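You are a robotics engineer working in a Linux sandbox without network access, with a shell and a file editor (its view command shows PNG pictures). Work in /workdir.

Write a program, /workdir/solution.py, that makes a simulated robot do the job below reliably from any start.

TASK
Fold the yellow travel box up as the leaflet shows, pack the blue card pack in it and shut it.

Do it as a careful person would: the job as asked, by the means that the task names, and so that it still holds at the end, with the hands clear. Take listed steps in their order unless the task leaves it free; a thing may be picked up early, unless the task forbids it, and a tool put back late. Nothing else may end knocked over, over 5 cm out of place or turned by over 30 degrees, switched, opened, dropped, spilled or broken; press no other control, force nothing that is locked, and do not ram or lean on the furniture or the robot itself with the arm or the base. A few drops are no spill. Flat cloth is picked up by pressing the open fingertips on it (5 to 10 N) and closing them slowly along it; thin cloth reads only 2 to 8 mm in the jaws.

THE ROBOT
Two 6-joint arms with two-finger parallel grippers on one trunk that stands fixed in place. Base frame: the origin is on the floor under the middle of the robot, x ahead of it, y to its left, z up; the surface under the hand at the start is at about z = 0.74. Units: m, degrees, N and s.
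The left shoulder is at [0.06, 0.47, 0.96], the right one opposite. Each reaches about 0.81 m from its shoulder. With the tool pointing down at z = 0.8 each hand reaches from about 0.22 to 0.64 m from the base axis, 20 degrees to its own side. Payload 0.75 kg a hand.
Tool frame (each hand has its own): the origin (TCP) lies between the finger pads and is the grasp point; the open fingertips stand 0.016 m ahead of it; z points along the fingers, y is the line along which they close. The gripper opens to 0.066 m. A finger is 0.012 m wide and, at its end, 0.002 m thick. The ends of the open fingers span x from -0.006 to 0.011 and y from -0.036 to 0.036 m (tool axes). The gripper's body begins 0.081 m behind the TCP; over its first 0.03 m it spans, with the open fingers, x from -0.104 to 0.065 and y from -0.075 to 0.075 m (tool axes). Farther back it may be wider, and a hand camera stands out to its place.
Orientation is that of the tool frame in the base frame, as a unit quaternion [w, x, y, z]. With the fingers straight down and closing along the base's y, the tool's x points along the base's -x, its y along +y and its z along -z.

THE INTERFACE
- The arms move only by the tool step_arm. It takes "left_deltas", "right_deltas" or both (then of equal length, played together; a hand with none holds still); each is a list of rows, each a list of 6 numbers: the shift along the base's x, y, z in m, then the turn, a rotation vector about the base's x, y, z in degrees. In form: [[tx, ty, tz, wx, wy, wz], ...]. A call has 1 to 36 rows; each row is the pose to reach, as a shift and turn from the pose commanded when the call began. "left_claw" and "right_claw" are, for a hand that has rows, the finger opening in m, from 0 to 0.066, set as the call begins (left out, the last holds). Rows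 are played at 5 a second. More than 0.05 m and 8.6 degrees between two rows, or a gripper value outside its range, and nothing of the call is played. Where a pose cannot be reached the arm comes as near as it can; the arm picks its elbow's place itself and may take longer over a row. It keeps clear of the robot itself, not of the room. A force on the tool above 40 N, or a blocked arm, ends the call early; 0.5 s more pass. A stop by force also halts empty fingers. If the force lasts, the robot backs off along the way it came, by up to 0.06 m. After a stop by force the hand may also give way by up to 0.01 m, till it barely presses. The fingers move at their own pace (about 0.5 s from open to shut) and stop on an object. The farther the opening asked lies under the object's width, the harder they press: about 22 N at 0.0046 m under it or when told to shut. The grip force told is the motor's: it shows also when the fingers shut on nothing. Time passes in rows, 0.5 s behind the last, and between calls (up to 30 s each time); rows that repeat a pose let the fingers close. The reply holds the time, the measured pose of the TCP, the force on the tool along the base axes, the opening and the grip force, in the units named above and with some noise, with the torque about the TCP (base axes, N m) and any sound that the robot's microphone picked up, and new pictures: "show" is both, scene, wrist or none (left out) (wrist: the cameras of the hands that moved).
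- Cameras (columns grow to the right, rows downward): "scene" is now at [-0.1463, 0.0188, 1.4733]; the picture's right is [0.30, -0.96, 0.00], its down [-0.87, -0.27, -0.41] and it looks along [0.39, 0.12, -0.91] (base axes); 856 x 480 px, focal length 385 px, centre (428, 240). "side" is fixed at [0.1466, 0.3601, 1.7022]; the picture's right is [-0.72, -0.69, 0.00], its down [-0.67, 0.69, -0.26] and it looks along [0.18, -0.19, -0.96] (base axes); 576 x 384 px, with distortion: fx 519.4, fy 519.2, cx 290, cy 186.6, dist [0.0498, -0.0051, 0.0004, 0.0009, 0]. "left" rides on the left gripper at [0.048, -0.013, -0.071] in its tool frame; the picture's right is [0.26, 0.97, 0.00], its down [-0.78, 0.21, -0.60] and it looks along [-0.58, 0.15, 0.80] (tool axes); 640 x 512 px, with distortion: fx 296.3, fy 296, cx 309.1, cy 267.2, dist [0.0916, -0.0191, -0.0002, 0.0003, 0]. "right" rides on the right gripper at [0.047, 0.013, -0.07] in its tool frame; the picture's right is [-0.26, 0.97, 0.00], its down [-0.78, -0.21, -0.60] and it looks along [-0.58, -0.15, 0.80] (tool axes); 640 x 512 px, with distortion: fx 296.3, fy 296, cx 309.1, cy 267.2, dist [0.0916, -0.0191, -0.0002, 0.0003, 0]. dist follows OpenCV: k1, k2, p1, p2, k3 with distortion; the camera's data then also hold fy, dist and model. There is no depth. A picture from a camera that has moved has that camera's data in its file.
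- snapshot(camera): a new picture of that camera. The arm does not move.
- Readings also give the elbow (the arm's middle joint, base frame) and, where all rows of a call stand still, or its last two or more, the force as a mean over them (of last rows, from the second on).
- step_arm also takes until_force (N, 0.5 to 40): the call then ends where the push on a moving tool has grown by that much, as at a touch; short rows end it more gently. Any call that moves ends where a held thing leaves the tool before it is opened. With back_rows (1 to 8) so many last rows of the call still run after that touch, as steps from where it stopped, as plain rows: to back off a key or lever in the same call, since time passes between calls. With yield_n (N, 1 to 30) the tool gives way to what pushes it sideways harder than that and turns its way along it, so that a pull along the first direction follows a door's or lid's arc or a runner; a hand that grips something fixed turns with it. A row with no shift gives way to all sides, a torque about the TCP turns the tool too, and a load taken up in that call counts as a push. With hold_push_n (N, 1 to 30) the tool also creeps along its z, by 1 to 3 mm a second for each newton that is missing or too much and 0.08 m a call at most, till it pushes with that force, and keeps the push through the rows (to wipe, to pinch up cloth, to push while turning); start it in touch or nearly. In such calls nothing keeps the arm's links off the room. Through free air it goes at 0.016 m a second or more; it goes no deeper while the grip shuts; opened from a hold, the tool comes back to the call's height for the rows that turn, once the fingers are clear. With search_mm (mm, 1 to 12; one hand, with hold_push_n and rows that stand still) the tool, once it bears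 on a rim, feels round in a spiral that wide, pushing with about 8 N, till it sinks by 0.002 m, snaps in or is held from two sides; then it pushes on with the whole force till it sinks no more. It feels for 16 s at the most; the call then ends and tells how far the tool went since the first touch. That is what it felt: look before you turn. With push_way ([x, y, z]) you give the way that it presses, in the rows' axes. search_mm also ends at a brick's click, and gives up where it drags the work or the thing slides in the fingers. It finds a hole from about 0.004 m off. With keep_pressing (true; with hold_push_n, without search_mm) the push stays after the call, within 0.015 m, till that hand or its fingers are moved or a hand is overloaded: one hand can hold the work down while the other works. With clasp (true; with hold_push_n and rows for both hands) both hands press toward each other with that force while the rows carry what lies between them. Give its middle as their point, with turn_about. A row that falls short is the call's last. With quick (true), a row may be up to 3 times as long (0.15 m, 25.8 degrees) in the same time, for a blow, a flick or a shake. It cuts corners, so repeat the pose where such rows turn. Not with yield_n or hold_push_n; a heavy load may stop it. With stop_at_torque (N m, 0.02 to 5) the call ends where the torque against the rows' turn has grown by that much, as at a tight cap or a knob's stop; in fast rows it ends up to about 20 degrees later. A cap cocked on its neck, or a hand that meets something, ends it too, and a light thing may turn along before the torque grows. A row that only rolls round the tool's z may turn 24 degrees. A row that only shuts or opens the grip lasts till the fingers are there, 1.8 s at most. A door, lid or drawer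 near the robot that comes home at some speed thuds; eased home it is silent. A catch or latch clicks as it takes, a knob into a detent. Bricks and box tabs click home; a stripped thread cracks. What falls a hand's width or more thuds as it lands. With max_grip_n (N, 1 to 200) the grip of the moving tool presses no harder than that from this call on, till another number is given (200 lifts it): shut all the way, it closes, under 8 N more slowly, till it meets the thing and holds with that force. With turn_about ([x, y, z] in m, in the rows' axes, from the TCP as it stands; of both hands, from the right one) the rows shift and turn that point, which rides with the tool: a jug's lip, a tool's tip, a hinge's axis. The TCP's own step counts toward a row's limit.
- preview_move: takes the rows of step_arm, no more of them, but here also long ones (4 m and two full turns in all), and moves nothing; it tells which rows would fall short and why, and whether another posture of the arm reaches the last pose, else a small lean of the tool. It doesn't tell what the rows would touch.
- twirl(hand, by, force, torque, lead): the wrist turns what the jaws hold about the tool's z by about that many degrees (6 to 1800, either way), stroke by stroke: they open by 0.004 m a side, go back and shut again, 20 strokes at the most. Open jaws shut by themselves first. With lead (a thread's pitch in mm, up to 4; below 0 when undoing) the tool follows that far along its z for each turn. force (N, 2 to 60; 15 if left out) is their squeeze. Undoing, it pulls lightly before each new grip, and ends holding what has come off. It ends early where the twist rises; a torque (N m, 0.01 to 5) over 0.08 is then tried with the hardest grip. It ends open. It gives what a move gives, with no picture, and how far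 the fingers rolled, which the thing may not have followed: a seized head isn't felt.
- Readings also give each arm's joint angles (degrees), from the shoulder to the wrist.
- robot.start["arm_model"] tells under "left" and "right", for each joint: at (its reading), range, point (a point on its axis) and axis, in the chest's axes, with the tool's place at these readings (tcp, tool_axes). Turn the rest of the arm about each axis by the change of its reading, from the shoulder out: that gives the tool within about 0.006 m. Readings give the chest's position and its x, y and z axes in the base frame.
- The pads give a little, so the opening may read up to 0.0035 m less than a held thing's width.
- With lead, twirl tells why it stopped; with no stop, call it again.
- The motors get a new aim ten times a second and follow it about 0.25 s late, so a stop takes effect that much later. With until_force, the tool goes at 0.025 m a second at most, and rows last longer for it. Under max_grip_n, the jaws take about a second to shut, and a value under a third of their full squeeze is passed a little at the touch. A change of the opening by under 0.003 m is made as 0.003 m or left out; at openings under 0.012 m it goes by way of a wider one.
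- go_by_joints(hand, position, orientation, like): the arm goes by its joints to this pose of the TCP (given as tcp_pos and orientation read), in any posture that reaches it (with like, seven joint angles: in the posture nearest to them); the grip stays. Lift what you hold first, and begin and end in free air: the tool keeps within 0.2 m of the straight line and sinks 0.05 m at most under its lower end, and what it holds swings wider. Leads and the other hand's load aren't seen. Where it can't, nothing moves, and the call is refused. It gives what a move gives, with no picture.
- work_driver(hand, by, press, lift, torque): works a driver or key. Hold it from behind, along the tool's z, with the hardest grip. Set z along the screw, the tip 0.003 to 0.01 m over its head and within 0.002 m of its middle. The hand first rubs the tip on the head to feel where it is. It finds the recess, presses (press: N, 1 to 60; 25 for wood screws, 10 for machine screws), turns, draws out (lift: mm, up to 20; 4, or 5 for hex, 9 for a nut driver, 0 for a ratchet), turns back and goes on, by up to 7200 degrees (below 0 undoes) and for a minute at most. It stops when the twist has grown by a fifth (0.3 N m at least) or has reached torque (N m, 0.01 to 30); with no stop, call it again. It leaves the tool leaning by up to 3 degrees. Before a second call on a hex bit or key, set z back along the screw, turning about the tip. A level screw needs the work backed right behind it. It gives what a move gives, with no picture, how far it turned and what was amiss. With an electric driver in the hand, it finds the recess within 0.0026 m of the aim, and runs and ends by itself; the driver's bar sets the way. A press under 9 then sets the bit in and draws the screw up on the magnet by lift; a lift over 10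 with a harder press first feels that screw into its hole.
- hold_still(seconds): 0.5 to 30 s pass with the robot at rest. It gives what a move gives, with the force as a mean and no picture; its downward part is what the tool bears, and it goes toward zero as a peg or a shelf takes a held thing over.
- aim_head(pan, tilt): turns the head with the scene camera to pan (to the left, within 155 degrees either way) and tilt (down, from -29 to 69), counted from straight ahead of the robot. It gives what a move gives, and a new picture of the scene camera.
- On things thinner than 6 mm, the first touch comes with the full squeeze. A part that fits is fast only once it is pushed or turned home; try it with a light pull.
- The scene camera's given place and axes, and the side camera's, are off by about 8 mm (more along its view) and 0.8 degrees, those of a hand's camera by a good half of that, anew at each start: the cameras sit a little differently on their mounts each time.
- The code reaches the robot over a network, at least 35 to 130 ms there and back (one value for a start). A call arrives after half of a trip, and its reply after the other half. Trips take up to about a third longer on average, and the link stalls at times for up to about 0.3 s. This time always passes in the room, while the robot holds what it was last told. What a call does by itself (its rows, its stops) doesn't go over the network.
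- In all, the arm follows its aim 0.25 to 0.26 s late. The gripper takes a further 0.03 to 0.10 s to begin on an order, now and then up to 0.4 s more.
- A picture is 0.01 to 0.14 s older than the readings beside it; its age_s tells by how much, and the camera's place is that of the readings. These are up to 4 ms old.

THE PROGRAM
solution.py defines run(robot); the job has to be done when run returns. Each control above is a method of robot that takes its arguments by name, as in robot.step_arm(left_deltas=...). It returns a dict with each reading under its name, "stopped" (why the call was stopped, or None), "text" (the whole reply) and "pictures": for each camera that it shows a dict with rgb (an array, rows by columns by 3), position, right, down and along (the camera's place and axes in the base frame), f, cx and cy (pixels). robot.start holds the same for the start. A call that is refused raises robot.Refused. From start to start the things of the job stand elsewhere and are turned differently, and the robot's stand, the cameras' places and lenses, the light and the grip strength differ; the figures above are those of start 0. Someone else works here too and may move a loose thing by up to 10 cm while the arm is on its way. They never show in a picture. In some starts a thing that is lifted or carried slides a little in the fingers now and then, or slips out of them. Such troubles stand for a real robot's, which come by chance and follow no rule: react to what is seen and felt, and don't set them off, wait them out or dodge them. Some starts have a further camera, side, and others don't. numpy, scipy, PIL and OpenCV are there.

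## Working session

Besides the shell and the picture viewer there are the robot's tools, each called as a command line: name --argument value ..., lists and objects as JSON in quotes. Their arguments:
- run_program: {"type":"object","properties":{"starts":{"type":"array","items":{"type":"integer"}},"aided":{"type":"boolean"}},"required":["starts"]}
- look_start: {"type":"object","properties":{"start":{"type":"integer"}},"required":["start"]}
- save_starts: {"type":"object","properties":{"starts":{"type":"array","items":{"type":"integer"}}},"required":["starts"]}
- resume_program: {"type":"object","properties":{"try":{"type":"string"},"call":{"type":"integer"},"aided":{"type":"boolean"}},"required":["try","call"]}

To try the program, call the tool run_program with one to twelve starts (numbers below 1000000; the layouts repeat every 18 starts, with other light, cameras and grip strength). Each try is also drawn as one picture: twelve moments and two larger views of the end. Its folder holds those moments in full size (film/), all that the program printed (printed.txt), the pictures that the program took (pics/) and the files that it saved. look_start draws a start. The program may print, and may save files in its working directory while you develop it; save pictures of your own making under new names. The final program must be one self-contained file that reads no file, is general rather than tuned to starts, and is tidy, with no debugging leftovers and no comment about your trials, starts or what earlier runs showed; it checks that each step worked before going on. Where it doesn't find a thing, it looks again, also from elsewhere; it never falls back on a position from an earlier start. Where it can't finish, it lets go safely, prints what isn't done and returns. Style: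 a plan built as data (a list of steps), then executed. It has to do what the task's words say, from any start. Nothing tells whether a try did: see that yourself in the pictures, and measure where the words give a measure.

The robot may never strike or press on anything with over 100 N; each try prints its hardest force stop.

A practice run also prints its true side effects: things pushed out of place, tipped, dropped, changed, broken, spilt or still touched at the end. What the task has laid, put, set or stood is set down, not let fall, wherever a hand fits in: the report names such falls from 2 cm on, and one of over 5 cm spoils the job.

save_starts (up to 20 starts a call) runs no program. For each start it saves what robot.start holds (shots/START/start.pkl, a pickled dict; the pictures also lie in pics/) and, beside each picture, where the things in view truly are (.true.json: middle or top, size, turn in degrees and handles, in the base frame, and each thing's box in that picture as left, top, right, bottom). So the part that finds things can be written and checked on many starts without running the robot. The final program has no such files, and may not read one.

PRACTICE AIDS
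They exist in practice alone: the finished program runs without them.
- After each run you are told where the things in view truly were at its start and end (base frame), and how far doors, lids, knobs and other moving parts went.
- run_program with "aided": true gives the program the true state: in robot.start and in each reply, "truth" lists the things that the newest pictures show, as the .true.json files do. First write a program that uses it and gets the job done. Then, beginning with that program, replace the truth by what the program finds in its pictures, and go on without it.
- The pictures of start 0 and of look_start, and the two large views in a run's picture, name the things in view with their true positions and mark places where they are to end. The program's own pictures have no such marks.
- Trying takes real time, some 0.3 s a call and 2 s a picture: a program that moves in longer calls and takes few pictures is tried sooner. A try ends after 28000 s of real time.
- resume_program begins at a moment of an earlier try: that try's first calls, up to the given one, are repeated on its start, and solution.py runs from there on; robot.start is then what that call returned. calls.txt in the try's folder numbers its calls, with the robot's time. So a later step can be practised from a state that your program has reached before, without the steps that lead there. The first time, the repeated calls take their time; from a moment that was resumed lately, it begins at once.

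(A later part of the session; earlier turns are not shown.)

```bash
cd /workdir && cat src/30_vision.py src/35_things.py
```

```text
# ---------------------------------------------------------------- seeing

class View:
    """One picture with its lens, and the readings of the arms when it was taken."""

    def __init__(self, camera, picture, joints, widths):
        self.camera, self.joints, self.widths = camera, joints, widths
        self.rgb = picture["rgb"]
        self.focal = np.array([picture["f"], picture.get("fy", picture["f"])])
        self.centre = np.array([picture["cx"], picture["cy"]])
        self.dist = np.array(picture.get("dist", np.zeros(5)), float)
        axes = np.array([picture["right"], picture["down"], picture["along"]]).T
        self.stated = Pose(picture["position"], turn(rotvec(axes)))
        smooth = cv2.GaussianBlur(self.rgb.astype(np.float32), (0, 0), 0.7)
        red, green, blue = np.moveaxis(smooth, -1, 0)
        self.bright = smooth.max(-1)
        self.light = np.log(red + green + 20)
        self.yellow = (green - blue) / (green + blue + 10)
        self.blue = (blue - red) / (blue + red + 10)
        self.robot = None

    def project(self, pose, points):
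        local = pose.inverse()(points)
        flat = local[..., :2] / np.maximum(local[..., 2:], 1e-3)
        square = np.minimum((flat ** 2).sum(-1, keepdims=True), 3)
        return flat * (1 + self.dist[0] * square + self.dist[1] * square ** 2) * self.focal + self.centre

    def rays(self, pose, pixels):
        bent = (np.asarray(pixels) - self.centre) / self.focal
        flat = bent
        for _ in range(5):
            square = np.minimum((flat ** 2).sum(-1, keepdims=True), 3)
            flat = bent / (1 + self.dist[0] * square + self.dist[1] * square ** 2)
        return unit(np.concatenate([flat, np.ones_like(flat[..., :1])], -1) @ pose.R.T)

    def inside(self, pixels, margin=3):
        return ((pixels > margin) & (pixels < np.array(self.rgb.shape[1::-1]) - 1 - margin)).all(-1)

    def across(self, pose, points, tangents):
        """Where lines show: pixels, the picture's normals, and the pixels that they move per metre."""
        pixels = self.project(pose, points)
        slopes = np.stack([self.project(pose, points + 1e-5 * axis) - pixels for axis in (X, Y, Z)], -1) / 1e-5
        along = np.einsum("nij,nj->ni", slopes, tangents)
        normals = unit(along[:, ::-1] * [1, -1] + 1e-9)
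        return pixels, normals, np.einsum("ni,nij->nj", normals, slopes)


def sample(image, pixels):
    return map_coordinates(image, [pixels[..., 1], pixels[..., 0]], order=1, mode="nearest")


def find_steps(profiles, reach, usable=True):
    """The strongest fall in each profile (half-pixel samples, centred): its offset in pixels and its size."""
    falls = (profiles[:, :-6] - profiles[:, 6:]) * usable
    offsets = (np.arange(falls.shape[1]) - (falls.shape[1] - 1) / 2) / 2
    best = (falls * (np.abs(offsets) <= reach[:, None]) / (1 + (offsets / reach[:, None]) ** 2 / 2)).argmax(1)
    rows = np.arange(len(best))
    window = profiles[rows[:, None], best[:, None] + np.arange(7)]
    share = np.clip((window - window[:, -1:]) / (window[:, :1] - window[:, -1:] + 1e-9), 0, 1)
    return offsets[best] + (share.sum(1) - 3.5) / 2, falls[rows, best]


def leeway(J, P, scale):
    """How many pixels each edge may lie from where it is expected."""
    return np.clip(scale * np.sqrt(np.maximum(((J @ P) * J).sum(1), 0)) + 2, 2, 40)


def lines_across(pixels, normals, reach):
    span = np.ceil(reach.max(initial=0)) + 2
    return pixels[:, None] + normals[:, None] * np.arange(-span, span + 0.1, 0.5)[:, None]


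def card_edges(view, pixels, normals, reach, bare):
    """How far out along each normal the card's edge shows, and whether it shows at all."""
    line = lines_across(pixels, normals, reach)
    yellow, light, bright = (sample(image, line) for image in (view.yellow, view.light, view.bright))
    seen = view.inside(line, 1)
    card = seen[:, :-6] & seen[:, 6:] & (yellow[:, :-6] > 0.3)
    miss, fall = find_steps(yellow, reach, card & (bright[:, 6:] > 25))
    both = card & (yellow[:, 6:] > 0.3)
    (darker, down), (lighter, rise) = find_steps(light, reach, both), find_steps(-light, reach, both)
    return np.where(bare, miss, np.where(down > rise, darker, lighter)), np.where(bare, fall > 0.13, np.maximum(down, rise) > 0.07)


def edge_strength(view, pixels, normals, bare):
    """How plainly a card's edge shows at each pixel (0 to 1)."""
    line = pixels[:, None] + normals[:, None] * np.arange(-4, 4.1, 0.5)[:, None]
    yellow, light = sample(view.yellow, line), sample(view.light, line)
    against_table = (yellow[:, :-6] - yellow[:, 6:]) / 0.2
    against_card = np.abs(light[:, :-6] - light[:, 6:]) * (yellow[:, 6:] > 0.3) / 0.15
    strength = np.clip(np.where(bare[:, None], against_table, against_card), 0, 1) * (yellow[:, :-6] > 0.3)
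    return (strength * np.exp(-np.arange(-2.5, 2.6, 0.5) ** 2 / 8)).max(1)


def blocked(hulls, origin, rays):
    """Which rays meet one of the convex bodies, each given by its planes."""
    hit = np.zeros(rays.shape[:-1], bool)
    for planes in hulls:
        room, speed = -(planes[:, :3] @ origin + planes[:, 3]), rays @ planes[:, :3].T
        length = room / np.where(np.abs(speed) < 1e-9, 1e-9, speed)
        enter = np.where(speed < 0, length, 0).max(-1)
        hit |= (enter < np.where(speed >= 0, length, np.inf).min(-1)) & (enter > 0)
    return hit


def hull(corners, margin):
    return ConvexHull(corners).equations - [0, 0, 0, margin]


class Belief:
    """What is known of the box and of the robot's own errors, kept as an extended Kalman filter."""
    OFFSETS = {"left": slice(0, 6), "right": slice(6, 12)}
    MOUNT = {"left": slice(12, 18), "right": slice(18, 24), "scene": slice(24, 30)}
    BOX = slice(30, 36)
    ANGLES = slice(36, 36 + len(CREASES))
    SLOP = slice(ANGLES.stop, ANGLES.stop + 6)

    def __init__(self, kinematics):
        self.kinematics = kinematics
        self.x = np.zeros(self.SLOP.stop)
        self.x[self.BOX][:3] = 0.35, 0, TABLE_Z + CARD / 2
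        spread = np.zeros_like(self.x)
        for hand in HANDS:
            spread[self.OFFSETS[hand]] = np.array([1, 1, 1, 2.5, 2.5, 2.5]) * DEG
            spread[self.MOUNT[hand]] = [5 * MM] * 3 + [0.4 * DEG] * 3
        spread[self.MOUNT["scene"]] = [8 * MM, 8 * MM, 12 * MM] + [0.8 * DEG] * 3
        spread[self.BOX] = [0, 0, 1 * MM, 0, 0, 0]
        self.P = np.diag(spread ** 2 + 1e-12)

    def frame(self):
        x = self.x[self.BOX]
        return Pose(x[:3], turn([x[3], x[4], 0]) @ turn(x[5] * Z))

    def heading(self):
        return self.x[self.BOX][5] / DEG

    def angles(self):
        return dict(zip(CREASES, self.x[self.ANGLES]))

    def poses(self):
        return fold(self.frame(), self.angles())

    def angle(self, name):
        """A crease's angle and its uncertainty, in degrees."""
        k = self.ANGLES.start + CREASES.index(name)
        return self.x[k] / DEG, np.sqrt(self.P[k, k]) / DEG

    def forget(self, k, value, spread):
        self.x[k] = value
        self.P[k, :] = self.P[:, k] = 0
        self.P[k, k] = spread ** 2 + 1e-12

    def expect(self, name, degrees, spread):
        self.forget(self.ANGLES.start + CREASES.index(name), degrees * DEG, spread * DEG)

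    def expect_all(self, angles):
        for name, degrees in angles.items():
            self.expect(name, degrees, 5)

    def place(self, x, y, yaw, spread, turned):
        for k, value, doubt in ((0, x, spread), (1, y, spread), (5, yaw, turned)):
            self.forget(self.BOX.start + k, value, doubt)

    def doubt(self, spread, turned):
        """The box may have slid and turned by so much, and its bent creases may have crept."""
        for k, doubt in ((0, spread), (1, spread), (5, turned)):
            self.P[self.BOX.start + k, self.BOX.start + k] += doubt ** 2
        for k in range(self.ANGLES.start, self.ANGLES.stop):
            if abs(self.x[k]) > 3 * DEG and self.P[k, k] < (2 * DEG) ** 2:
                self.P[k, k] += (1.2 * DEG) ** 2

    def tool(self, hand, joints):
        return self.kinematics[hand].pose(joints + self.x[self.OFFSETS[hand]])

    def camera(self, view):
        """The camera's true pose, and the screw (spin, shift at the origin) by which each state moves it."""
        screws, pose = np.zeros((len(self.x), 6)), view.stated
        if view.camera in HANDS:
            arm, joints = self.kinematics[view.camera], view.joints[view.camera]
            tool, axes, points = arm.forward(joints + self.x[self.OFFSETS[view.camera]])
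            pose = tool @ arm.pose(joints).inverse() @ pose
            screws[self.OFFSETS[view.camera]] = np.hstack([axes, np.cross(points, axes)])
        for part in (self.MOUNT[view.camera], self.SLOP):
            pose = pose @ Pose(self.x[part][:3], turn(self.x[part][3:]))
            screws[part] = np.block([[np.zeros((3, 3)), pose.R.T], [pose.R.T, np.cross(pose.p, pose.R.T)]])
        return pose, screws

    def robot_hulls(self, view):
        hulls = []
        for hand in HANDS:
            joints = view.joints[hand] + self.x[self.OFFSETS[hand]]
            tool, _, points = self.kinematics[hand].forward(joints)
            parts = gripper_parts(view.widths[hand])
            if hand == view.camera:
                hulls += [hull(tool(part), 1 * MM) for part in parts[:4]]
                continue
            hulls += [hull(tool(part), 5 * MM) for part in parts]
            cube = block((-40, 40), (-40, 40), (-40, 40))
            hulls += [hull(np.vstack([cube + points[a], cube + points[b]]), 0) for a, b in ((1, 2), (2, 4))]
        if view.camera == "scene":
            hulls.append(hull(block((-300, 175), (-620, 620), (815, 835)), 3 * MM))
        return hulls

    def in_sight(self, view, pixels):
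        """Which pixels lie in the picture and not on the robot."""
        if view.robot is None:
            camera = self.camera(view)[0]
            cells = np.moveaxis(np.mgrid[0:view.rgb.shape[0]:4, 0:view.rgb.shape[1]:4][::-1], 0, -1) + 1.5
            view.robot = blocked(self.robot_hulls(view), camera.p, view.rays(camera, cells)).astype(np.float32)
        return view.inside(pixels) & (sample(view.robot, (pixels - 1.5) / 4) < 0.3)

    def rims(self, view, camera, poses, panels=NAMES):
        """The rim points of some panels that ought to show as edges: their panels, places, pixels,
        outward normals in the picture, pixels moved per metre, and whether no card lies behind them."""
        keep = np.flatnonzero(np.isin(BLANK.panel, [NAMES.index(name) for name in panels]))
        own, hinged = BLANK.panel[keep], BLANK.hinged[keep]
        axes, origins = np.array([poses[name].R for name in NAMES]), np.array([poses[name].p for name in NAMES])
        points = np.einsum("nij,nj->ni", axes[own], BLANK.point[keep]) + origins[own]
        outward, up = np.einsum("nij,nj->ni", axes[own], BLANK.normal[keep]), axes[own, :, 2]
        sight = unit(camera.p - points)
        points = points - up * (np.sign((sight * up).sum(1) * (sight * outward).sum(1)) * CARD / 2 * ~hinged)[:, None]
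        pixels, normals, pull = view.across(camera, points, np.cross(up, outward))
        flip = np.sign((pull * outward).sum(1))[:, None]
        normals, pull = normals * flip, pull * flip
        beside = pixels[:, None] + normals[:, None] * np.array([-4, -2.5, 2.5, 4])[:, None]
        clear = self.in_sight(view, beside[:, [0, 3]]).all(1) & (camera.inverse()(points)[:, 2] > 0.03)
        label, reach = np.full((len(own), 4), -1), np.zeros((len(own), 4))
        label[clear], reach[clear] = BLANK.cast(poses, camera.p, view.rays(camera, beside[clear]))
        clear &= (label[:, :2] == own[:, None]).all(1) & (label[:, 2] == label[:, 3]) & (label[:, 2] != own)
        bare = label[:, 2] < 0
        creased = hinged & (np.abs((axes[label[:, 2], :, 2] * up).sum(1)) < 0.85)
        clear &= bare | creased | (~hinged & (reach[:, 2] > np.linalg.norm(points - camera.p, axis=1) + 6 * MM))
        return own[clear], points[clear], pixels[clear], normals[clear], pull[clear], bare[clear]

    def box_edges(self, view, P, scale):
        """How far the box's edges show from where they are expected, and how that hangs on the state."""
        (camera, screws), poses = self.camera(view), self.poses()
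        own, points, pixels, normals, pull, bare = self.rims(view, camera, poses)
        J = -np.hstack([np.cross(points, pull), pull]) @ screws.T
        J[:, self.BOX] = np.hstack([pull, np.cross(points - poses["floor"].p, pull)])
        for k, name in enumerate(CREASES):
            moved = np.isin(own, [NAMES.index(each) for each in moved_by(name)])
            axis, pivot = poses[name].R @ PANELS[name].axis, poses[name](PANELS[name].pivot)
            J[:, self.ANGLES.start + k] = moved * (np.cross(axis, points - pivot) * pull).sum(1)
        miss, found = card_edges(view, pixels, normals, leeway(J, P, scale), bare)
        noise = np.hypot(np.where(bare, 1.0, 2.0), 0.35 * MM * np.linalg.norm(pull, axis=1))
        return J, miss, noise, found, pixels + normals * miss[:, None]

    def support(self, view, crease, degrees):
        """How well a picture bears out each of some angles of a crease: by the yellow that its panels cover, and by their edges."""
        camera, poses, panels = self.camera(view)[0], self.poses(), moved_by(crease)
        middle = poses[crease](PANELS[crease].middle()) - camera.p
        step = max(1.5, 3.5 * MM * view.focal[0] / np.linalg.norm(middle))
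        pixels = np.mgrid[0:view.rgb.shape[1]:step, 0:view.rgb.shape[0]:step].reshape(2, -1).T
        rays = view.rays(camera, pixels)
        evidence = np.clip((sample(view.yellow, pixels) - 0.33) / 0.08, -1, 1) * np.clip((sample(view.bright, pixels) - 20) / 25, 0, 1)
        telling = (np.linalg.norm(np.cross(rays, middle), axis=1) < 0.24) & self.in_sight(view, pixels)
        telling[telling] = BLANK.cast(poses, camera.p, rays[telling], [name for name in NAMES if name not in panels])[0] < 0
        evidence, rays, scores = evidence[telling], rays[telling], []
        for angle in degrees:
            poses = fold(self.frame(), self.angles() | {crease: angle * DEG})
            _, _, pixels, normals, _, bare = self.rims(view, camera, poses, panels)
            scores.append(0.15 * evidence[BLANK.cast(poses, camera.p, rays, panels)[0] >= 0].sum()
                          + (edge_strength(view, pixels, normals, bare) - np.where(bare, 0.55, 0.6)).sum())
        return np.array(scores)

    def finger_edges(self, view, P, scale):
        """The same for the outline of the camera's own open fingers."""
        camera, screws = self.camera(view)
        tool = self.tool(view.camera, view.joints[view.camera])
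        width, lines = view.widths[view.camera], []
        for sign in (1, -1):
            ends = [[finger_corner(back, side, face, sign, width) for back in (1 * MM, 36 * MM)]
                    for side, face in ((-1, 0), (1, 1))]
            ends.append([finger_corner(0, side, 0, sign, width) for side in (-1, 1)])
            middle = finger_corner(20 * MM, 1, 0, sign, width)
            for (a, b), count in zip(ends, (18, 18, 8)):
                lines += [(a + share * (b - a), b - a, middle) for share in np.linspace(0.1, 0.9, count)]
        points, tangents, middles = np.moveaxis(np.array(lines), 1, 0)
        points = tool(points)
        pixels, normals, pull = view.across(camera, points, unit(tangents) @ tool.R.T)
        flip = np.sign(((pixels - view.project(camera, tool(middles))) * normals).sum(1))[:, None]
        normals, pull = normals * flip, pull * flip
        J = np.zeros((len(points), len(self.x)))
        mount = self.MOUNT[view.camera]
        J[:, mount] = -np.hstack([np.cross(points, pull), pull]) @ screws[mount].T
        reach = leeway(J, P, scale)
        bright = sample(view.bright, lines_across(pixels, normals, reach))
        miss, rise = find_steps(-bright, reach, bright[:, :-6] < 90)
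        return J, miss, np.full(len(miss), 0.7), rise > 22, pixels + normals * miss[:, None]

    def fit(self, view, edges):
        """Takes in one picture. Tells for each edge point in view whether it shows where it is now expected."""
        slop = [0.6 * MM] * 3 + [0.15 * DEG] * 3 if view.camera in HANDS else [0.1 * MM] * 3 + [0.01 * DEG] * 3
        for k, spread in zip(range(self.SLOP.start, self.SLOP.stop), slop):
            self.forget(k, 0, spread)
        start, prior = self.x.copy(), self.P
        P = prior
        for narrow in (1, 0.6, 0.35, 0.2, 0.1, 0.03, 0, 0):
            J, miss, noise, found, pixels = edges(view, narrow ** 2 * prior + P * (narrow < 1), 2.5)
            target = miss + J @ (self.x - start)
            width = noise + narrow * np.sqrt(np.maximum(((J @ prior) * J).sum(1), 0))
            left = miss
            for _ in range(6):
                weight = found / (1 + (left / width) ** 2) ** 2 / (8 * noise ** 2)
                P = np.linalg.solve(np.eye(len(start)) + prior @ J.T @ (J * weight[:, None]), prior)
                step = P @ J.T @ (weight * target)
                left = target - J @ step
                width = np.maximum(noise, 0.8 * width)
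            self.x = start + step
        self.P = (P + P.T) / 2
        agree = found & (np.abs(left) < 1.5 * noise)
        view.matched = pixels[agree]
        return agree


def table_map(view, pose, height, cell):
    """The picture's pixel for each cell of a level grid, and the grid."""
    xs, ys = np.meshgrid(np.arange(-0.1, 1.0, cell), np.arange(-0.7, 0.8, cell), indexing="ij")
    grid = np.stack([xs, ys, np.full_like(xs, height)], -1)
    pixels = view.project(pose, grid)
    return pixels, grid, view.inside(pixels) & (pose.inverse()(grid)[..., 2] > 0.05)


def find_box(belief, view, headings):
    """How well the box's shape, folded as it now is, fits where it fits best (up to 1); that place, and the heading."""
    cell, camera, middle = 4 * MM, belief.camera(view)[0], belief.frame().p
    pixels, grid, seen = table_map(view, camera, TABLE_Z, cell)
    bright = sample(view.bright, pixels)
    lit = seen & (bright > 0.45 * np.percentile(bright[seen], 90))
    evidence = (lit * np.clip((sample(view.yellow, pixels) - 0.33) / 0.08, -1, 1)).astype(np.float32)
    rays = unit(middle + np.moveaxis(np.mgrid[-72:73, -72:73, 0:1][..., 0], 0, -1) * cell - camera.p)
    best = (-np.inf,)
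    for yaw in np.asarray(headings) * DEG:
        shape = np.float32(BLANK.cast(fold(Pose(middle, turn(yaw * Z)), belief.angles()), camera.p, rays)[0] >= 0)
        rim = cv2.dilate(shape, np.ones((9, 9))) - shape
        score = cv2.filter2D(evidence, -1, shape - rim, borderType=cv2.BORDER_CONSTANT) / (shape + rim).sum()
        at = np.unravel_index(score.argmax(), score.shape)
        best = max(best, (score[at], *grid[at][:2], yaw))
    return best


PACK = block((-37, 37), (-27, 27), (0, 24))


def blue_patches(view):
    """The pixels of the largest blue patches, by ever stricter measures of blue."""
    for least in (0.03, 0.16, 0.3):
        blue = cv2.morphologyEx(np.uint8((view.blue > least) & (view.bright > 25)), cv2.MORPH_OPEN, np.ones((3, 3)))
        _, labels, stats, _ = cv2.connectedComponentsWithStats(blue)
        for k in 1 + np.argsort(-stats[1:, cv2.CC_STAT_AREA])[:8]:
            if np.percentile(view.blue[labels == k], 90) > 0.2:
                yield np.argwhere(labels == k)[:, ::-1]


def find_pack(belief, view):
    """The pose of the pack's underside on the table, and how well its shape fits there (up to 1)."""
    camera = belief.camera(view)[0]
    best = (0, None)
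    for patch in blue_patches(view):
        middle = patch.mean(0)
        ray = view.rays(camera, middle)
        place = camera.p + ray * (TABLE_Z + 0.02 - camera.p[2]) / min(ray[2], -0.1)
        size = 0.07 * view.focal[0] / np.linalg.norm(place - camera.p)
        if not 0.15 < len(patch) / size ** 2 < 2 or not 0.1 < place[0] < 0.8 or abs(place[1]) > 0.6:
            continue
        zoom = 60 / size
        pixels = middle + np.stack(np.meshgrid(*[np.arange(-80, 80) / zoom] * 2), -1)
        tone = sample(view.blue, pixels)
        evidence = np.clip((tone - np.median(tone) - 0.2) / 0.1, -1, 1)
        _, labels = cv2.connectedComponents(np.uint8(evidence > 0))
        cells = np.argwhere(labels == 1 + np.bincount(labels.ravel(), minlength=2)[1:].argmax())
        if len(cells) < 500:
            continue
        cv2.fillConvexPoly(evidence, cv2.convexHull(np.int32(cells[:, ::-1])), 1)
        evidence *= belief.in_sight(view, pixels)
        outside = np.maximum(evidence, 0).sum()

        def misfit(x):
            corners = view.project(camera, Pose([*x[:2], TABLE_Z], turn(x[2] * 20 * Z))(PACK))
            outline = cv2.convexHull(np.int32(16 * (corners - pixels[0, 0]) * zoom))
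            shape = cv2.fillConvexPoly(np.zeros((160, 160), np.uint8), outline, 255, cv2.LINE_AA, 4)
            return -(shape * evidence).sum() / 255 / max(outside, 0.7 * shape.sum() / 255)

        for yaw in np.arange(-60, 91, 30) * DEG:
            first = np.array([*place[:2], yaw / 20])
            fit = minimize(misfit, first, method="Nelder-Mead", options={
                "initial_simplex": first + np.vstack([np.zeros(3), 6 * MM * np.eye(3)]), "xatol": 1e-4})
            if -fit.fun > best[0]:
                best = (-fit.fun, Pose([*fit.x[:2], TABLE_Z], turn(np.arctan(np.tan(fit.x[2] * 20)) * Z)))
    return best


def find_leaflet(belief, view):
    """Points along the foot of the white leaflet that stands beyond the blank."""
    pixels, grid, seen = table_map(view, belief.camera(view)[0], TABLE_Z, 4 * MM)
    blue, bright, yellow = (sample(image, pixels) for image in (view.blue, view.bright, view.yellow))
    table = seen & (yellow < 0.3) & (np.linalg.norm(grid - belief.frame()([0.1, 0, 0]), axis=-1) < 0.2)
    tone, light = np.median(blue[table]), np.median(bright[table])
    white = seen & (np.abs(blue - tone - 0.25) < 0.14) & (bright > 0.85 * light)
    white &= grid[..., 0] > belief.frame().p[0] + 0.15
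    count, labels = cv2.connectedComponents(cv2.morphologyEx(np.uint8(white), cv2.MORPH_OPEN, np.ones((2, 2))))
    white &= (np.bincount(labels.ravel()) > 150)[labels] & (labels > 0)
    columns = np.flatnonzero(white.any(0))
    return grid[white.argmax(0)[columns], columns]
```

```bash
cd /workdir && cat src/10_geometry.py dev/harness.py
```

```text
"""Folds the yellow travel box as the leaflet shows, packs the blue card pack and shuts the lid."""
import re
from contextlib import suppress
from dataclasses import dataclass, field, replace
from functools import lru_cache
from itertools import product

import cv2
import numpy as np
from scipy.ndimage import map_coordinates
from scipy.optimize import minimize
from scipy.spatial import ConvexHull, cKDTree
from scipy.spatial.transform import Rotation

MM = 0.001
DEG = np.pi / 180
HANDS = ("left", "right")
SIDE = {"left": 1, "right": -1}
TABLE_Z = 0.74
X, Y, Z = np.eye(3)


class Failed(Exception):
    """A step could not be done."""


class NoRoom(Failed):
    """Nothing was moved, as no way was clear."""


# ---------------------------------------------------------------- geometry

def turn(vector):
    """Rotation matrix of a rotation vector (radians)."""
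    x, y, z = vector
    angle = np.sqrt(x * x + y * y + z * z)
    if angle < 1e-12:
        return np.eye(3)
    k = np.array([[0, -z, y], [z, 0, -x], [-y, x, 0]]) / angle
    return np.eye(3) + np.sin(angle) * k + (1 - np.cos(angle)) * k @ k


def rotvec(matrix):
    return Rotation.from_matrix(matrix).as_rotvec()


def unit(vector):
    vector = np.asarray(vector, float)
    return vector / np.linalg.norm(vector, axis=-1, keepdims=True)


def bearing(degrees):
    return np.array([np.cos(degrees * DEG), np.sin(degrees * DEG), 0])


class Pose:
    """A rigid transform; `a @ b` chains two of them and `a(points)` maps points."""

    def __init__(self, p=(0, 0, 0), R=np.eye(3)):
        self.p, self.R = np.array(p, float), np.array(R, float)

    def __matmul__(self, other):
        return Pose(self.R @ other.p + self.p, self.R @ other.R)

    def __call__(self, points):
        return np.asarray(points) @ self.R.T + self.p

    def inverse(self):
        return Pose(-self.R.T @ self.p, self.R.T)

    def toward(self, other, share):
        return Pose(self.p + share * (other.p - self.p), turn(share * rotvec(other.R @ self.R.T)) @ self.R)

    def gap(self, other):
        return np.linalg.norm(other.p - self.p), np.linalg.norm(rotvec(other.R @ self.R.T))


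def about(point, vector):
    """The turn by a rotation vector about a point."""
    R = turn(vector)
    return Pose(point - R @ point, R)


class Kinematics:
    """One arm's six joints, from the model that the robot gives."""
    JOINTS = [0, 1, 3, 4, 5, 6]

    def __init__(self, start, hand):
        model = start["arm_model"][hand]
        chest = Pose(start["chest position"], np.array(start["chest axes"]).T)
        self.zero = np.array(model["at"])[self.JOINTS] * DEG
        self.range = np.array(model["range"])[self.JOINTS] * DEG
        self.points = chest(np.array(model["point"])[self.JOINTS])
        self.axes = unit(np.array(model["axis"])[self.JOINTS] @ chest.R.T)
        self.tool = chest @ Pose(model["tcp"], turn(rotvec(np.array(model["tool_axes"]).T)))

    def forward(self, q):
        """The tool's pose, and each joint's axis and a point on it."""
        link, axes, points = Pose(), [], []
        for axis, point, angle in zip(self.axes, self.points, q - self.zero):
            axes.append(link.R @ axis)
            points.append(link(point))
            link = link @ about(point, axis * angle)
        return link @ self.tool, np.array(axes), np.array(points)

    def pose(self, q):
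        return self.forward(q)[0]

    def solve(self, goal, q):
        """The joint angles nearest to q that give the pose, and how far they miss it."""
        q = np.array(q, float)
        for _ in range(40):
            pose, axes, points = self.forward(q)
            miss = np.r_[goal.p - pose.p, 0.2 * rotvec(goal.R @ pose.R.T)]
            if np.abs(miss).max() < 1e-5:
                break
            J = np.vstack([np.cross(axes, pose.p - points).T, 0.2 * axes.T])
            step = np.linalg.solve(J.T @ J + 1e-5 * np.eye(6), J.T @ miss)
            q = np.clip(q + step * min(1, 0.3 / np.abs(step).max()), *self.range.T)
        return q, np.linalg.norm(miss)

    def posture(self, goal):
        """The joint angles for a pose with the elbow up and the wrist bent down, and how far they miss it."""
        q = np.array([0, 20, 80, 0, 80, 0]) * DEG
        ahead, wanted = (point - self.points[0] for point in (self.pose(q).p, goal(-WRIST * Z)))
        q[0] = np.arctan2(np.cross(ahead, wanted) @ self.axes[0], ahead[:2] @ wanted[:2])
        tool, axes, _ = self.forward(q)
        upright = Pose(goal(-WRIST * Z) + WRIST * tool.R[:, 2], tool.R)
        q = self.solve(upright, q)[0]
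        tool, axes, _ = self.forward(q)
        forearm, along = axes[3] * np.sign(axes[3] @ wanted), goal.R[:, 2]
        pitch_axis = np.cross(forearm, along) * np.sign(np.cross(forearm, tool.R[:, 2]) @ axes[4])
        q[3] += np.arctan2(np.cross(axes[4], pitch_axis) @ axes[3], axes[4] @ pitch_axis)
        q[4] = np.arccos(np.clip(forearm @ along, -1, 1))
        tool, axes, _ = self.forward(q)
        q[5] += np.arctan2(np.cross(tool.R[:, 0], goal.R[:, 0]) @ axes[5], tool.R[:, 0] @ goal.R[:, 0])
        return self.solve(goal, q)

    def ease(self, q):
        """How far the joints are from their limits, from a straight wrist and from a stretched elbow."""
        return min((self.range[:, 1] - q).min(), (q - self.range[:, 0]).min(), q[4] - 10 * DEG, q[2] - 20 * DEG)

    def gravity(self, q):
        """Roughly the torque of the arm's weight on each joint (N m)."""
        pose, axes, points = self.forward(q)
        masses = [(1, 0.8, (points[1] + points[2]) / 2), (2, 0.35, 0.7 * points[2] + 0.3 * points[4]),
                  (3, 0.4, 0.25 * points[2] + 0.75 * points[4]), (4, 0.1, points[4]),
                  (5, 0.65, pose([-0.015, 0, -0.1]))]
        torque = np.zeros(6)
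        for link, mass, place in masses:
            arms = np.cross(place - points[:link + 1], -9.81 * mass * Z)
            torque[:link + 1] += (axes[:link + 1] * arms).sum(1)
        return torque


# The gripper, in its tool frame.
TIP_Z = 16 * MM
TIP_X = 3.7 * MM
WRIST = 206 * MM
WIDE_OPEN = 0.066


def finger_corner(back, side, face, sign, width):
    """A corner of a finger's section `back` from its tip: side -1/+1 along x, face 0 inner, 1 outer."""
    x = -1.5 * MM - 0.34 * back if side < 0 else 8.9 * MM + 0.19 * back
    return np.array([x, sign * (width / 2 + (0.46 if face else 0.09) * back), TIP_Z - back])


def block(xs, ys, zs):
    return np.array([[x, y, z] for x in xs for y in ys for z in zs]) * MM


def gripper_parts(width):
    """Corners of the convex parts of a hand."""
    parts = []
    for sign in (1, -1):
        inner = sign * (width / 2 / MM + np.array([5, 26]))
        parts.append(np.array([finger_corner(back, side, face, sign, width)
                               for back in (0, 48 * MM) for side in (-1, 1) for face in (0, 1)]))
        parts.append(np.vstack([parts[-1][4:], block((-22, 33), inner, (-42, -52)), block((-20, 20), inner, (-70,))]))
    return parts + [block((-28, 25), (-75, 75), (-100, -70)), block((-35, 35), (-38, 38), (-200, -100)),
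                    block((-104, -28), (-24, 24), (-132, -86)), block((25, 66), (-26, 26), (-90, -64))]
# ---- development harness
import pickle,os,time,glob
np.set_printoptions(precision=2,suppress=True,linewidth=170)
def overlay(belief,view,gamma=.75):
    im=(255*(view.rgb/255.)**gamma).astype(np.uint8).copy();cam=belief.camera(view)[0];poses=belief.poses()
    P=np.array([poses[NAMES[k]](p) for k,p in zip(BLANK.panel,BLANK.point)]);px=view.project(cam,P)
    ok=view.inside(px)&(cam.inverse()(P)[:,2]>.02);lab,reach=BLANK.cast(poses,cam.p,unit(P-cam.p));ok&=reach>np.linalg.norm(P-cam.p,axis=1)-.004
    for q in px[ok]: im[int(q[1]+.5),int(q[0]+.5)]=(255,0,0)
    for q in getattr(view,'matched',[]):
        if view.inside(q): im[int(q[1]+.5),int(q[0]+.5)]=(0,0,255)
    return im
def sheet(ims,fn,cols=3):
    h=max(i.shape[0] for i in ims);w=max(i.shape[1] for i in ims);W=np.zeros((h*((len(ims)+cols-1)//cols),w*cols,3),np.uint8)
    for k,i in enumerate(ims): W[k//cols*h:k//cols*h+i.shape[0],k%cols*w:k%cols*w+i.shape[1]]=i
    cv2.imwrite(fn,W[...,::-1])
LOG=[]
class Count:
    """counts calls like calls.txt does"""
    def __init__(s,robot,n=0): s._r=robot;s.n=n;s.start=robot.start;s.truth={}
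    def __getattr__(s,k):
        if k in('dry','g'): return None
        if k=='Refused': return s._r.Refused
        f=getattr(s._r,k)
        def call(**kw):
            s.n+=1;r=f(**kw)
            if 'left_tcp_pos' in r and getattr(s,'g',None):
                [a.read(r) for a in s.g.arms.values()]
            for key,val in r.items():
                if key not in s.start and key not in('pictures','truth','stopped','text','taken') and 'mean' not in key and 'allow' not in key and 'heard' not in key and 'stop' not in key: print('  KEY',s.n,key,val)
            if r.get('pictures'): s.truth={t['name'].replace('yellow travel box ','').replace(' wall','').replace(' lid',''):t for t in r.get('truth',[])}
            if r.get('heard'): print('   c%d heard'%s.n,r['heard'])
            if r.get('stopped'): print('   c%d STOPPED'%s.n,r['stopped'][:110])
            return r
        return call
def ang(g,names=None):
    T=g.robot.truth;b=T.get('yellow travel box')
    short=lambda n:''.join(w[0] for w in n.split()) if ' ' in n else n
    return (f"box {b['centre']} {b['yaw']+90:.0f} t{b['tilt']} " if b else '')+' '.join(f"{short(n)}={t['now']:.0f}" for n,t in sorted(T.items()) if 'now' in t and (abs(t['now'])>=.5 if names is None else n in names))
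def checkpoint(g,name,extra=None):
    r=g.robot;g.robot=None;rep=g.reply;g.reply=None
    pickle.dump((r.n,{h:{k:(v if not isinstance(v,Pose) else (v.p,v.R)) for k,v in a.__dict__.items() if k!='kinematics'} for h,a in g.arms.items()},g.belief.x,g.belief.P,getattr(g,'start0',None) or {k:v for k,v in r.start.items() if k!='pictures'},extra),open(f'ck_{name}.pkl','wb'));g.robot=r;g.reply=rep
    print('CHECKPOINT',name,'call',r.n)
def restore(robot,path):
    n,arms,x,P,st,extra=pickle.load(open(path,'rb'))
    c=Count(robot,n);c.start=st;g=Rig(c);c.g=g;g.start0=st;g.belief.x,g.belief.P=x,P
    for h,d in arms.items():
        for k,v in d.items(): setattr(g.arms[h],k,Pose(*v) if isinstance(v,tuple) else v)
    g.reply=robot.start;g.extra=extra
    return g
SHOTS=[]
def shot(g,cam,tag='',crop=True):
    v=g.view(cam);im=(255*(v.rgb/255.)**.75).astype(np.uint8)
    if cam=='scene':
        c=v.project(v.stated,g.belief.frame()([0.03,0,.04])).astype(int);x0=np.clip(c[0]-100,0,im.shape[1]-200);y0=np.clip(c[1]-80,0,im.shape[0]-160)
        im=cv2.resize(im[y0:y0+160,x0:x0+200],(480,384),interpolation=cv2.INTER_CUBIC)
    else: im=cv2.resize(im[::-1,::-1],(480,384),interpolation=cv2.INTER_AREA)
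    im=im.copy();cv2.putText(im,f'{len(SHOTS)} {cam} {tag}',(5,16),0,.55,(255,255,255),1);SHOTS.append(im);sheet(SHOTS,'sheet.png',4)
    print(f'[{len(SHOTS)-1}] {tag}:',ang(g));return v
def tip(g,h,finger=0):
    return (g.belief.frame().inverse()@g.tool(h))([TIP_X,finger*g.arms[h].width/2,TIP_Z])*1e3
def B(g,p,R,finger=0,width=0): return g.belief.frame()@hand_at(np.array(p)*MM,R,finger,width)
def calib(robot):
    g=Rig(Count(robot));g.robot.g=g;b=g.belief
    for h in HANDS: g.jump(h,Pose([.33,.3*SIDE[h],1.0],attitude(-30*SIDE[h])))
    g.take(g.robot.aim_head(pan=5,tilt=55));v=g.view('scene',g.reply)
    sc,x,y,yaw=find_blank(b,v);b.place(x,y,yaw,20*MM,2*DEG);b.fit(v,b.box_edges)
    for h in HANDS:
        s=SIDE[h]
        for k,(p,R) in enumerate([((0,60*s,130),attitude(-20*s,10,120*s)),((-20,110*s,70),attitude(-90*s,30,100*s)),((30,120*s,60),attitude(0,35,90*s))]):
            g.move({h:[B(g,p,R)]},speed=.2,spin=40,show='wrist');v=g.view(h,g.reply)
            if k==0: b.fit(v,b.finger_edges)
            n=b.fit(v,b.box_edges)
        g.move({h:[B(g,(0,220*s,120),attitude(-40*s,30,90*s))]},speed=.2,spin=40)
    return g
def F(g,f): return g.belief.frame().R@np.array(f,float)
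def low(g,p,R,width=0,fingers=(1,-1)):
    "pose with the lowest tip corner at box point p (mm)"
    c=np.array([finger_corner(0,s,0,f,width) for s in(-1,1) for f in fingers])@R.T;k=c[c[:,2]<c[:,2].min()+1e-4].mean(0)
    return g.belief.frame()@Pose(np.array(p)*MM-k,R)
def lowtip(g,h):
    T=g.belief.frame().inverse()@g.tool(h);c=T(np.array([finger_corner(0,s,0,f,g.arms[h].width) for s in(-1,1) for f in (1,-1)]));return c[c[:,2]<c[:,2].min()+1e-3].mean(0)*1e3
def look(g,h,tag=''):
    b=g.belief;b.doubt(2*MM,1*DEG);v=shot(g,h,tag);n=b.fit(v,b.box_edges);return n
def zoom(g,h,finger,tag=''):
    v=g.view(h,g.reply if g.reply.get('pictures',{}).get(h) else None);b=g.belief
    c=v.project(b.camera(v)[0],g.tool(h)([TIP_X,finger*g.arms[h].width/2,TIP_Z])).astype(int);a=(255*(v.rgb/255.)**.6).astype(np.uint8)
    im=cv2.resize(cv2.getRectSubPix(a,(125,100),(float(c[0]),float(c[1])))[::-1,::-1],(300,240),interpolation=cv2.INTER_CUBIC).copy()
    cv2.putText(im,tag,(5,16),0,.55,(255,255,255),1);SHOTS.append(im);sheet(SHOTS,'sheet.png',5)
# ---- job harness
VIEWS=[];TRACED={}
def pack_state(g):
    enc=lambda v:('POSE',v.p,v.R) if isinstance(v,Pose) else v
    return dict(n=g.robot.n,arms={h:{k:enc(v) for k,v in a.__dict__.items() if k!='kinematics'} for h,a in g.arms.items()},x=g.belief.x.copy(),P=g.belief.P.copy(),
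      own={k:enc(v) for k,v in g.__dict__.items() if k not in('robot','arms','belief','reply','trace','verbose')},start={k:v for k,v in g.robot.start.items() if k not in('pictures','truth')})
def unpack_state(g,d):
    dec=lambda v:Pose(*v[1:]) if isinstance(v,tuple) and len(v)==3 and isinstance(v[0],str) and v[0]=='POSE' else v
    g.belief.x,g.belief.P=d['x'].copy(),d['P'].copy()
    for h,a in d['arms'].items():
        g.arms[h].adrift=False
        for k,v in a.items(): setattr(g.arms[h],k,dec(v))
    for k,v in d['own'].items(): setattr(g,k,dec(v))
class Dev(Folder):
    verbose=False;active='left';trace=False
    def move(s,paths,*a,**k):
        super().move(paths,*a,**k)
        if s.trace and not k.get('show') and getattr(s.robot,'dry',0)!=1:
            s.active=list(paths)[0];s.note(f'c{s.robot.n}',s.active)
    def follow(s,rows,**k):
        n=len(next(iter(rows.values())));step=globals().get('FINE',0)
        if not(s.trace and step and n>step*1.5 and any(np.any(r[-1][1]) for r in rows.values())): return super().follow(rows,**k)
        cuts=np.linspace(0,n,round(n/step)+1).astype(int)
        for a,b in zip(cuts,cuts[1:]):
            super().follow({h:r[a:b] for h,r in rows.items()},**(k if b==n else {q:w for q,w in k.items() if q not in('show','pause')}))
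            if b<n: s.note(f'c{s.robot.n}.',[h for h in rows if h!=s.holder][0])
    def measure(s,hand,crease,expected):
        n=s.robot.n;super().measure(hand,crease,expected)
        if getattr(s.robot,'dry',0)==1: return
        t=s.robot.truth.get(TRUE.get(crease,crease));a=s.belief.angle(crease)[0]
        print(f"   c{s.robot.n} {crease}: exp {expected:.0f} got {a:.0f} true {t['now'] if t else -99:.0f} (calls {s.robot.n-n} {s.lead[0]} lead {s.lead[2]:.0f})"+(' WRONG' if t and abs(a-t['now'])>7 else ''))
    def fit_box(s,view,*a):
        r=super().fit_box(view,*a)
        if not r or s.seen[1]<.55: print(f'   c{s.robot.n} fit {view.camera} {s.seen[0]} {s.seen[1]:.2f}','' if r else 'LOST')
        return r
    def locate_pack(s,cam):
        r=super().locate_pack(cam);t=s.robot.truth.get('blue card pack')
        if t and (not r or np.linalg.norm(s.pack.p[:2]-t['centre'][:2])>.02): print(f'   c{s.robot.n} pack',cam,r,(s.pack.p[:2]*1e3).round(),t['centre'])
        return r
    def errors(s):
        T=s.robot.truth;b=T.get('yellow travel box');out=''
        if b: out='box %.0f %.0f %.0f'%(b['centre'][0]*1e3,b['centre'][1]*1e3,b['yaw']+90)+(' TILT %s'%b['tilt'] if b['tilt'] else '')
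        for n in CREASES:
            t=T.get(TRUE.get(n,n));a=s.belief.angle(n)[0]
            if t and (abs(t['now'])>2 or abs(a)>3) and not(abs(t['now']-89.5)<2 and abs(a-90)<4): out+=' %s=%.0f'%(''.join(w[0] for w in n.split()) if ' ' in n else n,t['now'])+('(%.0f!)'%a if abs(a-t['now'])>4 else '')
        return out
    def view(s,camera,reply=None):
        reply=reply or s.robot.snapshot(camera=camera);v=super().view(camera,reply)
        if getattr(s.robot,'dry',0)!=1:
            os.makedirs('views',exist_ok=True);pickle.dump(dict(camera=camera,picture=reply['pictures'][camera],state=pack_state(s),truth=s.robot.truth),open(f'views/{s.robot.n:03d}_{camera}.pkl','wb'))
        return v
    def ck(s,name):
        if getattr(s.robot,'dry',0)==1: return
        pickle.dump(pack_state(s),open(f'ck_{name}.pkl','wb'));
    def choose(s,hand,*a,**k):
        r=super().choose(hand,*a,**k)
        if s.verbose:
            t=''
            if isinstance(r,Pose):
                z=-r.R[:,2];t='tip %s lean %.0f to %.0f cube %.0f'%((r([TIP_X,0,TIP_Z])*1e3).round(),np.arccos(min(1,z[2]))/DEG,np.arctan2(z[1],z[0])/DEG,np.arctan2(r.R[1,0],r.R[0,0])/DEG)
            if isinstance(r,tuple) and isinstance(r[0],np.ndarray):
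                z=-r[0][:,2];t='lean %.0f to %.0f cube %.0f %s'%(np.arccos(min(1,z[2]))/DEG,np.arctan2(z[1],z[0])/DEG,np.arctan2(r[0][1,0],r[0][0,0])/DEG,r[1])
            elif isinstance(r,tuple) and isinstance(r[0],Pose) and isinstance(r[1],list): t='along %s x %s'%(r[0].R[:,2],r[0].R[:,0])
            elif isinstance(r,tuple) and isinstance(r[0],Pose):
                r0=r[0];z=-r0.R[:,2];t='tip %s lean %.0f to %.0f cube %.0f %s'%((r0([TIP_X,0,TIP_Z])*1e3).round(),np.arccos(min(1,z[2]))/DEG,np.arctan2(z[1],z[0])/DEG,np.arctan2(r0.R[1,0],r0.R[0,0])/DEG,'stays'*r[1])
            elif isinstance(r,tuple) and isinstance(r[0],tuple): t=r[0]
            elif isinstance(r,tuple): t=[x for x in r if isinstance(x,(int,float))]
            print('  chose',hand,'clear %.0f cost %.1f ease %.0f'%(s.chosen[0]*1e3,s.chosen[1]*1e3,s.chosen[2]),t)
        return r
    def truths(s):
        "true angles into the belief"
        for n in CREASES:
            t=s.robot.truth.get(TRUE.get(n,n))
            if t: s.belief.expect(n,t['now'],1.5)
    def note(s,tag,cam=None):
        if getattr(s.robot,'dry',0)==1: return
        h=cam if cam in HANDS else other(s.holder) if s.holder else s.active;v=s.view(cam or h);a=s.arms[h];f=s.belief.frame().R.T@a.force
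        T=s.robot.truth;now={n:round(t['now']) for n,t in T.items() if 'now' in t};old=TRACED.copy();TRACED.update(now);b=T.get('yellow travel box')
        print(f'[{len(SHOTS)}] {tag} {h[0]}: tip',lowtip(s,h).round(),'f',f.round(),'w%.0f'%(a.width*1e3),('| hold %s %s'%(lowtip(s,s.holder).round(),(s.belief.frame().R.T@s.arms[s.holder].force).round()) if s.holder and s.holder!=h else ''),'box %.0f %.0f %.0f t%s'%(b['centre'][0]*1e3,b['centre'][1]*1e3,b['yaw']+90,b['tilt']) if b else '',' '.join('%s=%d'%(''.join(w[0] for w in n.split()) if ' ' in n else n,v) for n,v in sorted(now.items()) if old.get(n,0)!=v))
        im=(255*(v.rgb/255.)**.7).astype(np.uint8)
        if v.camera=='scene':
            c=v.project(v.stated,s.belief.frame()([0.02,0,.06])).astype(int);x0=np.clip(c[0]-100,0,im.shape[1]-200);y0=np.clip(c[1]-80,0,im.shape[0]-160);im=cv2.resize(im[y0:y0+160,x0:x0+200],(400,320),interpolation=cv2.INTER_CUBIC)
        else: im=cv2.resize(im[::-1,::-1],(400,320),interpolation=cv2.INTER_AREA)
        im=im.copy();cv2.putText(im,f'{len(SHOTS)} {tag}',(5,16),0,.55,(255,255,255),1);SHOTS.append(im);sheet(SHOTS,'sheet.png',4)
TRUE={'tuck':'tuck flap'}
def begin(robot,path=None):
    if getattr(robot,'dry',0)==1:
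        if path and os.environ.get('CK'): unpack_state(robot.rig,load_state(path))
        return robot.rig
    if path is None:
        g=Dev(Count(robot));g.robot.g=g;g.reply=robot.start;return g
    d=load_state(path);c=Count(robot,d['n']);c.start=d['start'];g=Dev(c);c.g=g;unpack_state(g,d);g.reply={};return g
def load_view(fn):
    d=pickle.load(open(fn,'rb'))
    class R: start=d['state']['start'];n=0;truth=d['truth'];dry=1
    g=Dev(R);unpack_state(g,d['state']);return g,g.view(d['camera'],{'pictures':{d['camera']:d['picture']}})
def tipzoom(fn,finger=1,half=30,scale=6):
    g,v=load_view(fn);h=v.camera;b=g.belief;cam=b.camera(v)[0];T=g.tool(h);w=g.arms[h].width
    c=v.project(cam,T([TIP_X,finger*w/2,TIP_Z]));a=(255*(v.rgb/255.)**.55).astype(np.uint8)
    im=cv2.resize(cv2.getRectSubPix(a,(2*half,2*half),(float(c[0]),float(c[1])))[::-1,::-1],None,fx=scale,fy=scale,interpolation=cv2.INTER_CUBIC).copy()
    cv2.putText(im,os.path.basename(fn)[:3],(5,16),0,.55,(255,255,255),1);return im


def true_angle(g,n):
    if getattr(g.robot,'dry',0)==1: return g.belief.angle(n)[0]
    t=g.robot.truth.get(TRUE.get(n,n));return t['now'] if t else g.belief.angle(n)[0]
def until(g,n,least,f,tries=4):
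    for k in range(tries):
        f()
        a=true_angle(g,n)
        if a>=least: return
        if getattr(g.robot,'dry',0)!=1: g.truths()
    raise Failed(n+' not up')
def sync(g):
    if getattr(g.robot,'dry',0)==1: return
    g.robot.snapshot(camera='scene');g.truths();print('   truth:',ang(g))
def load_state(path):
    d=pickle.load(open('/workdir/runs/'+path,'rb'));return d.get('state',d)
```

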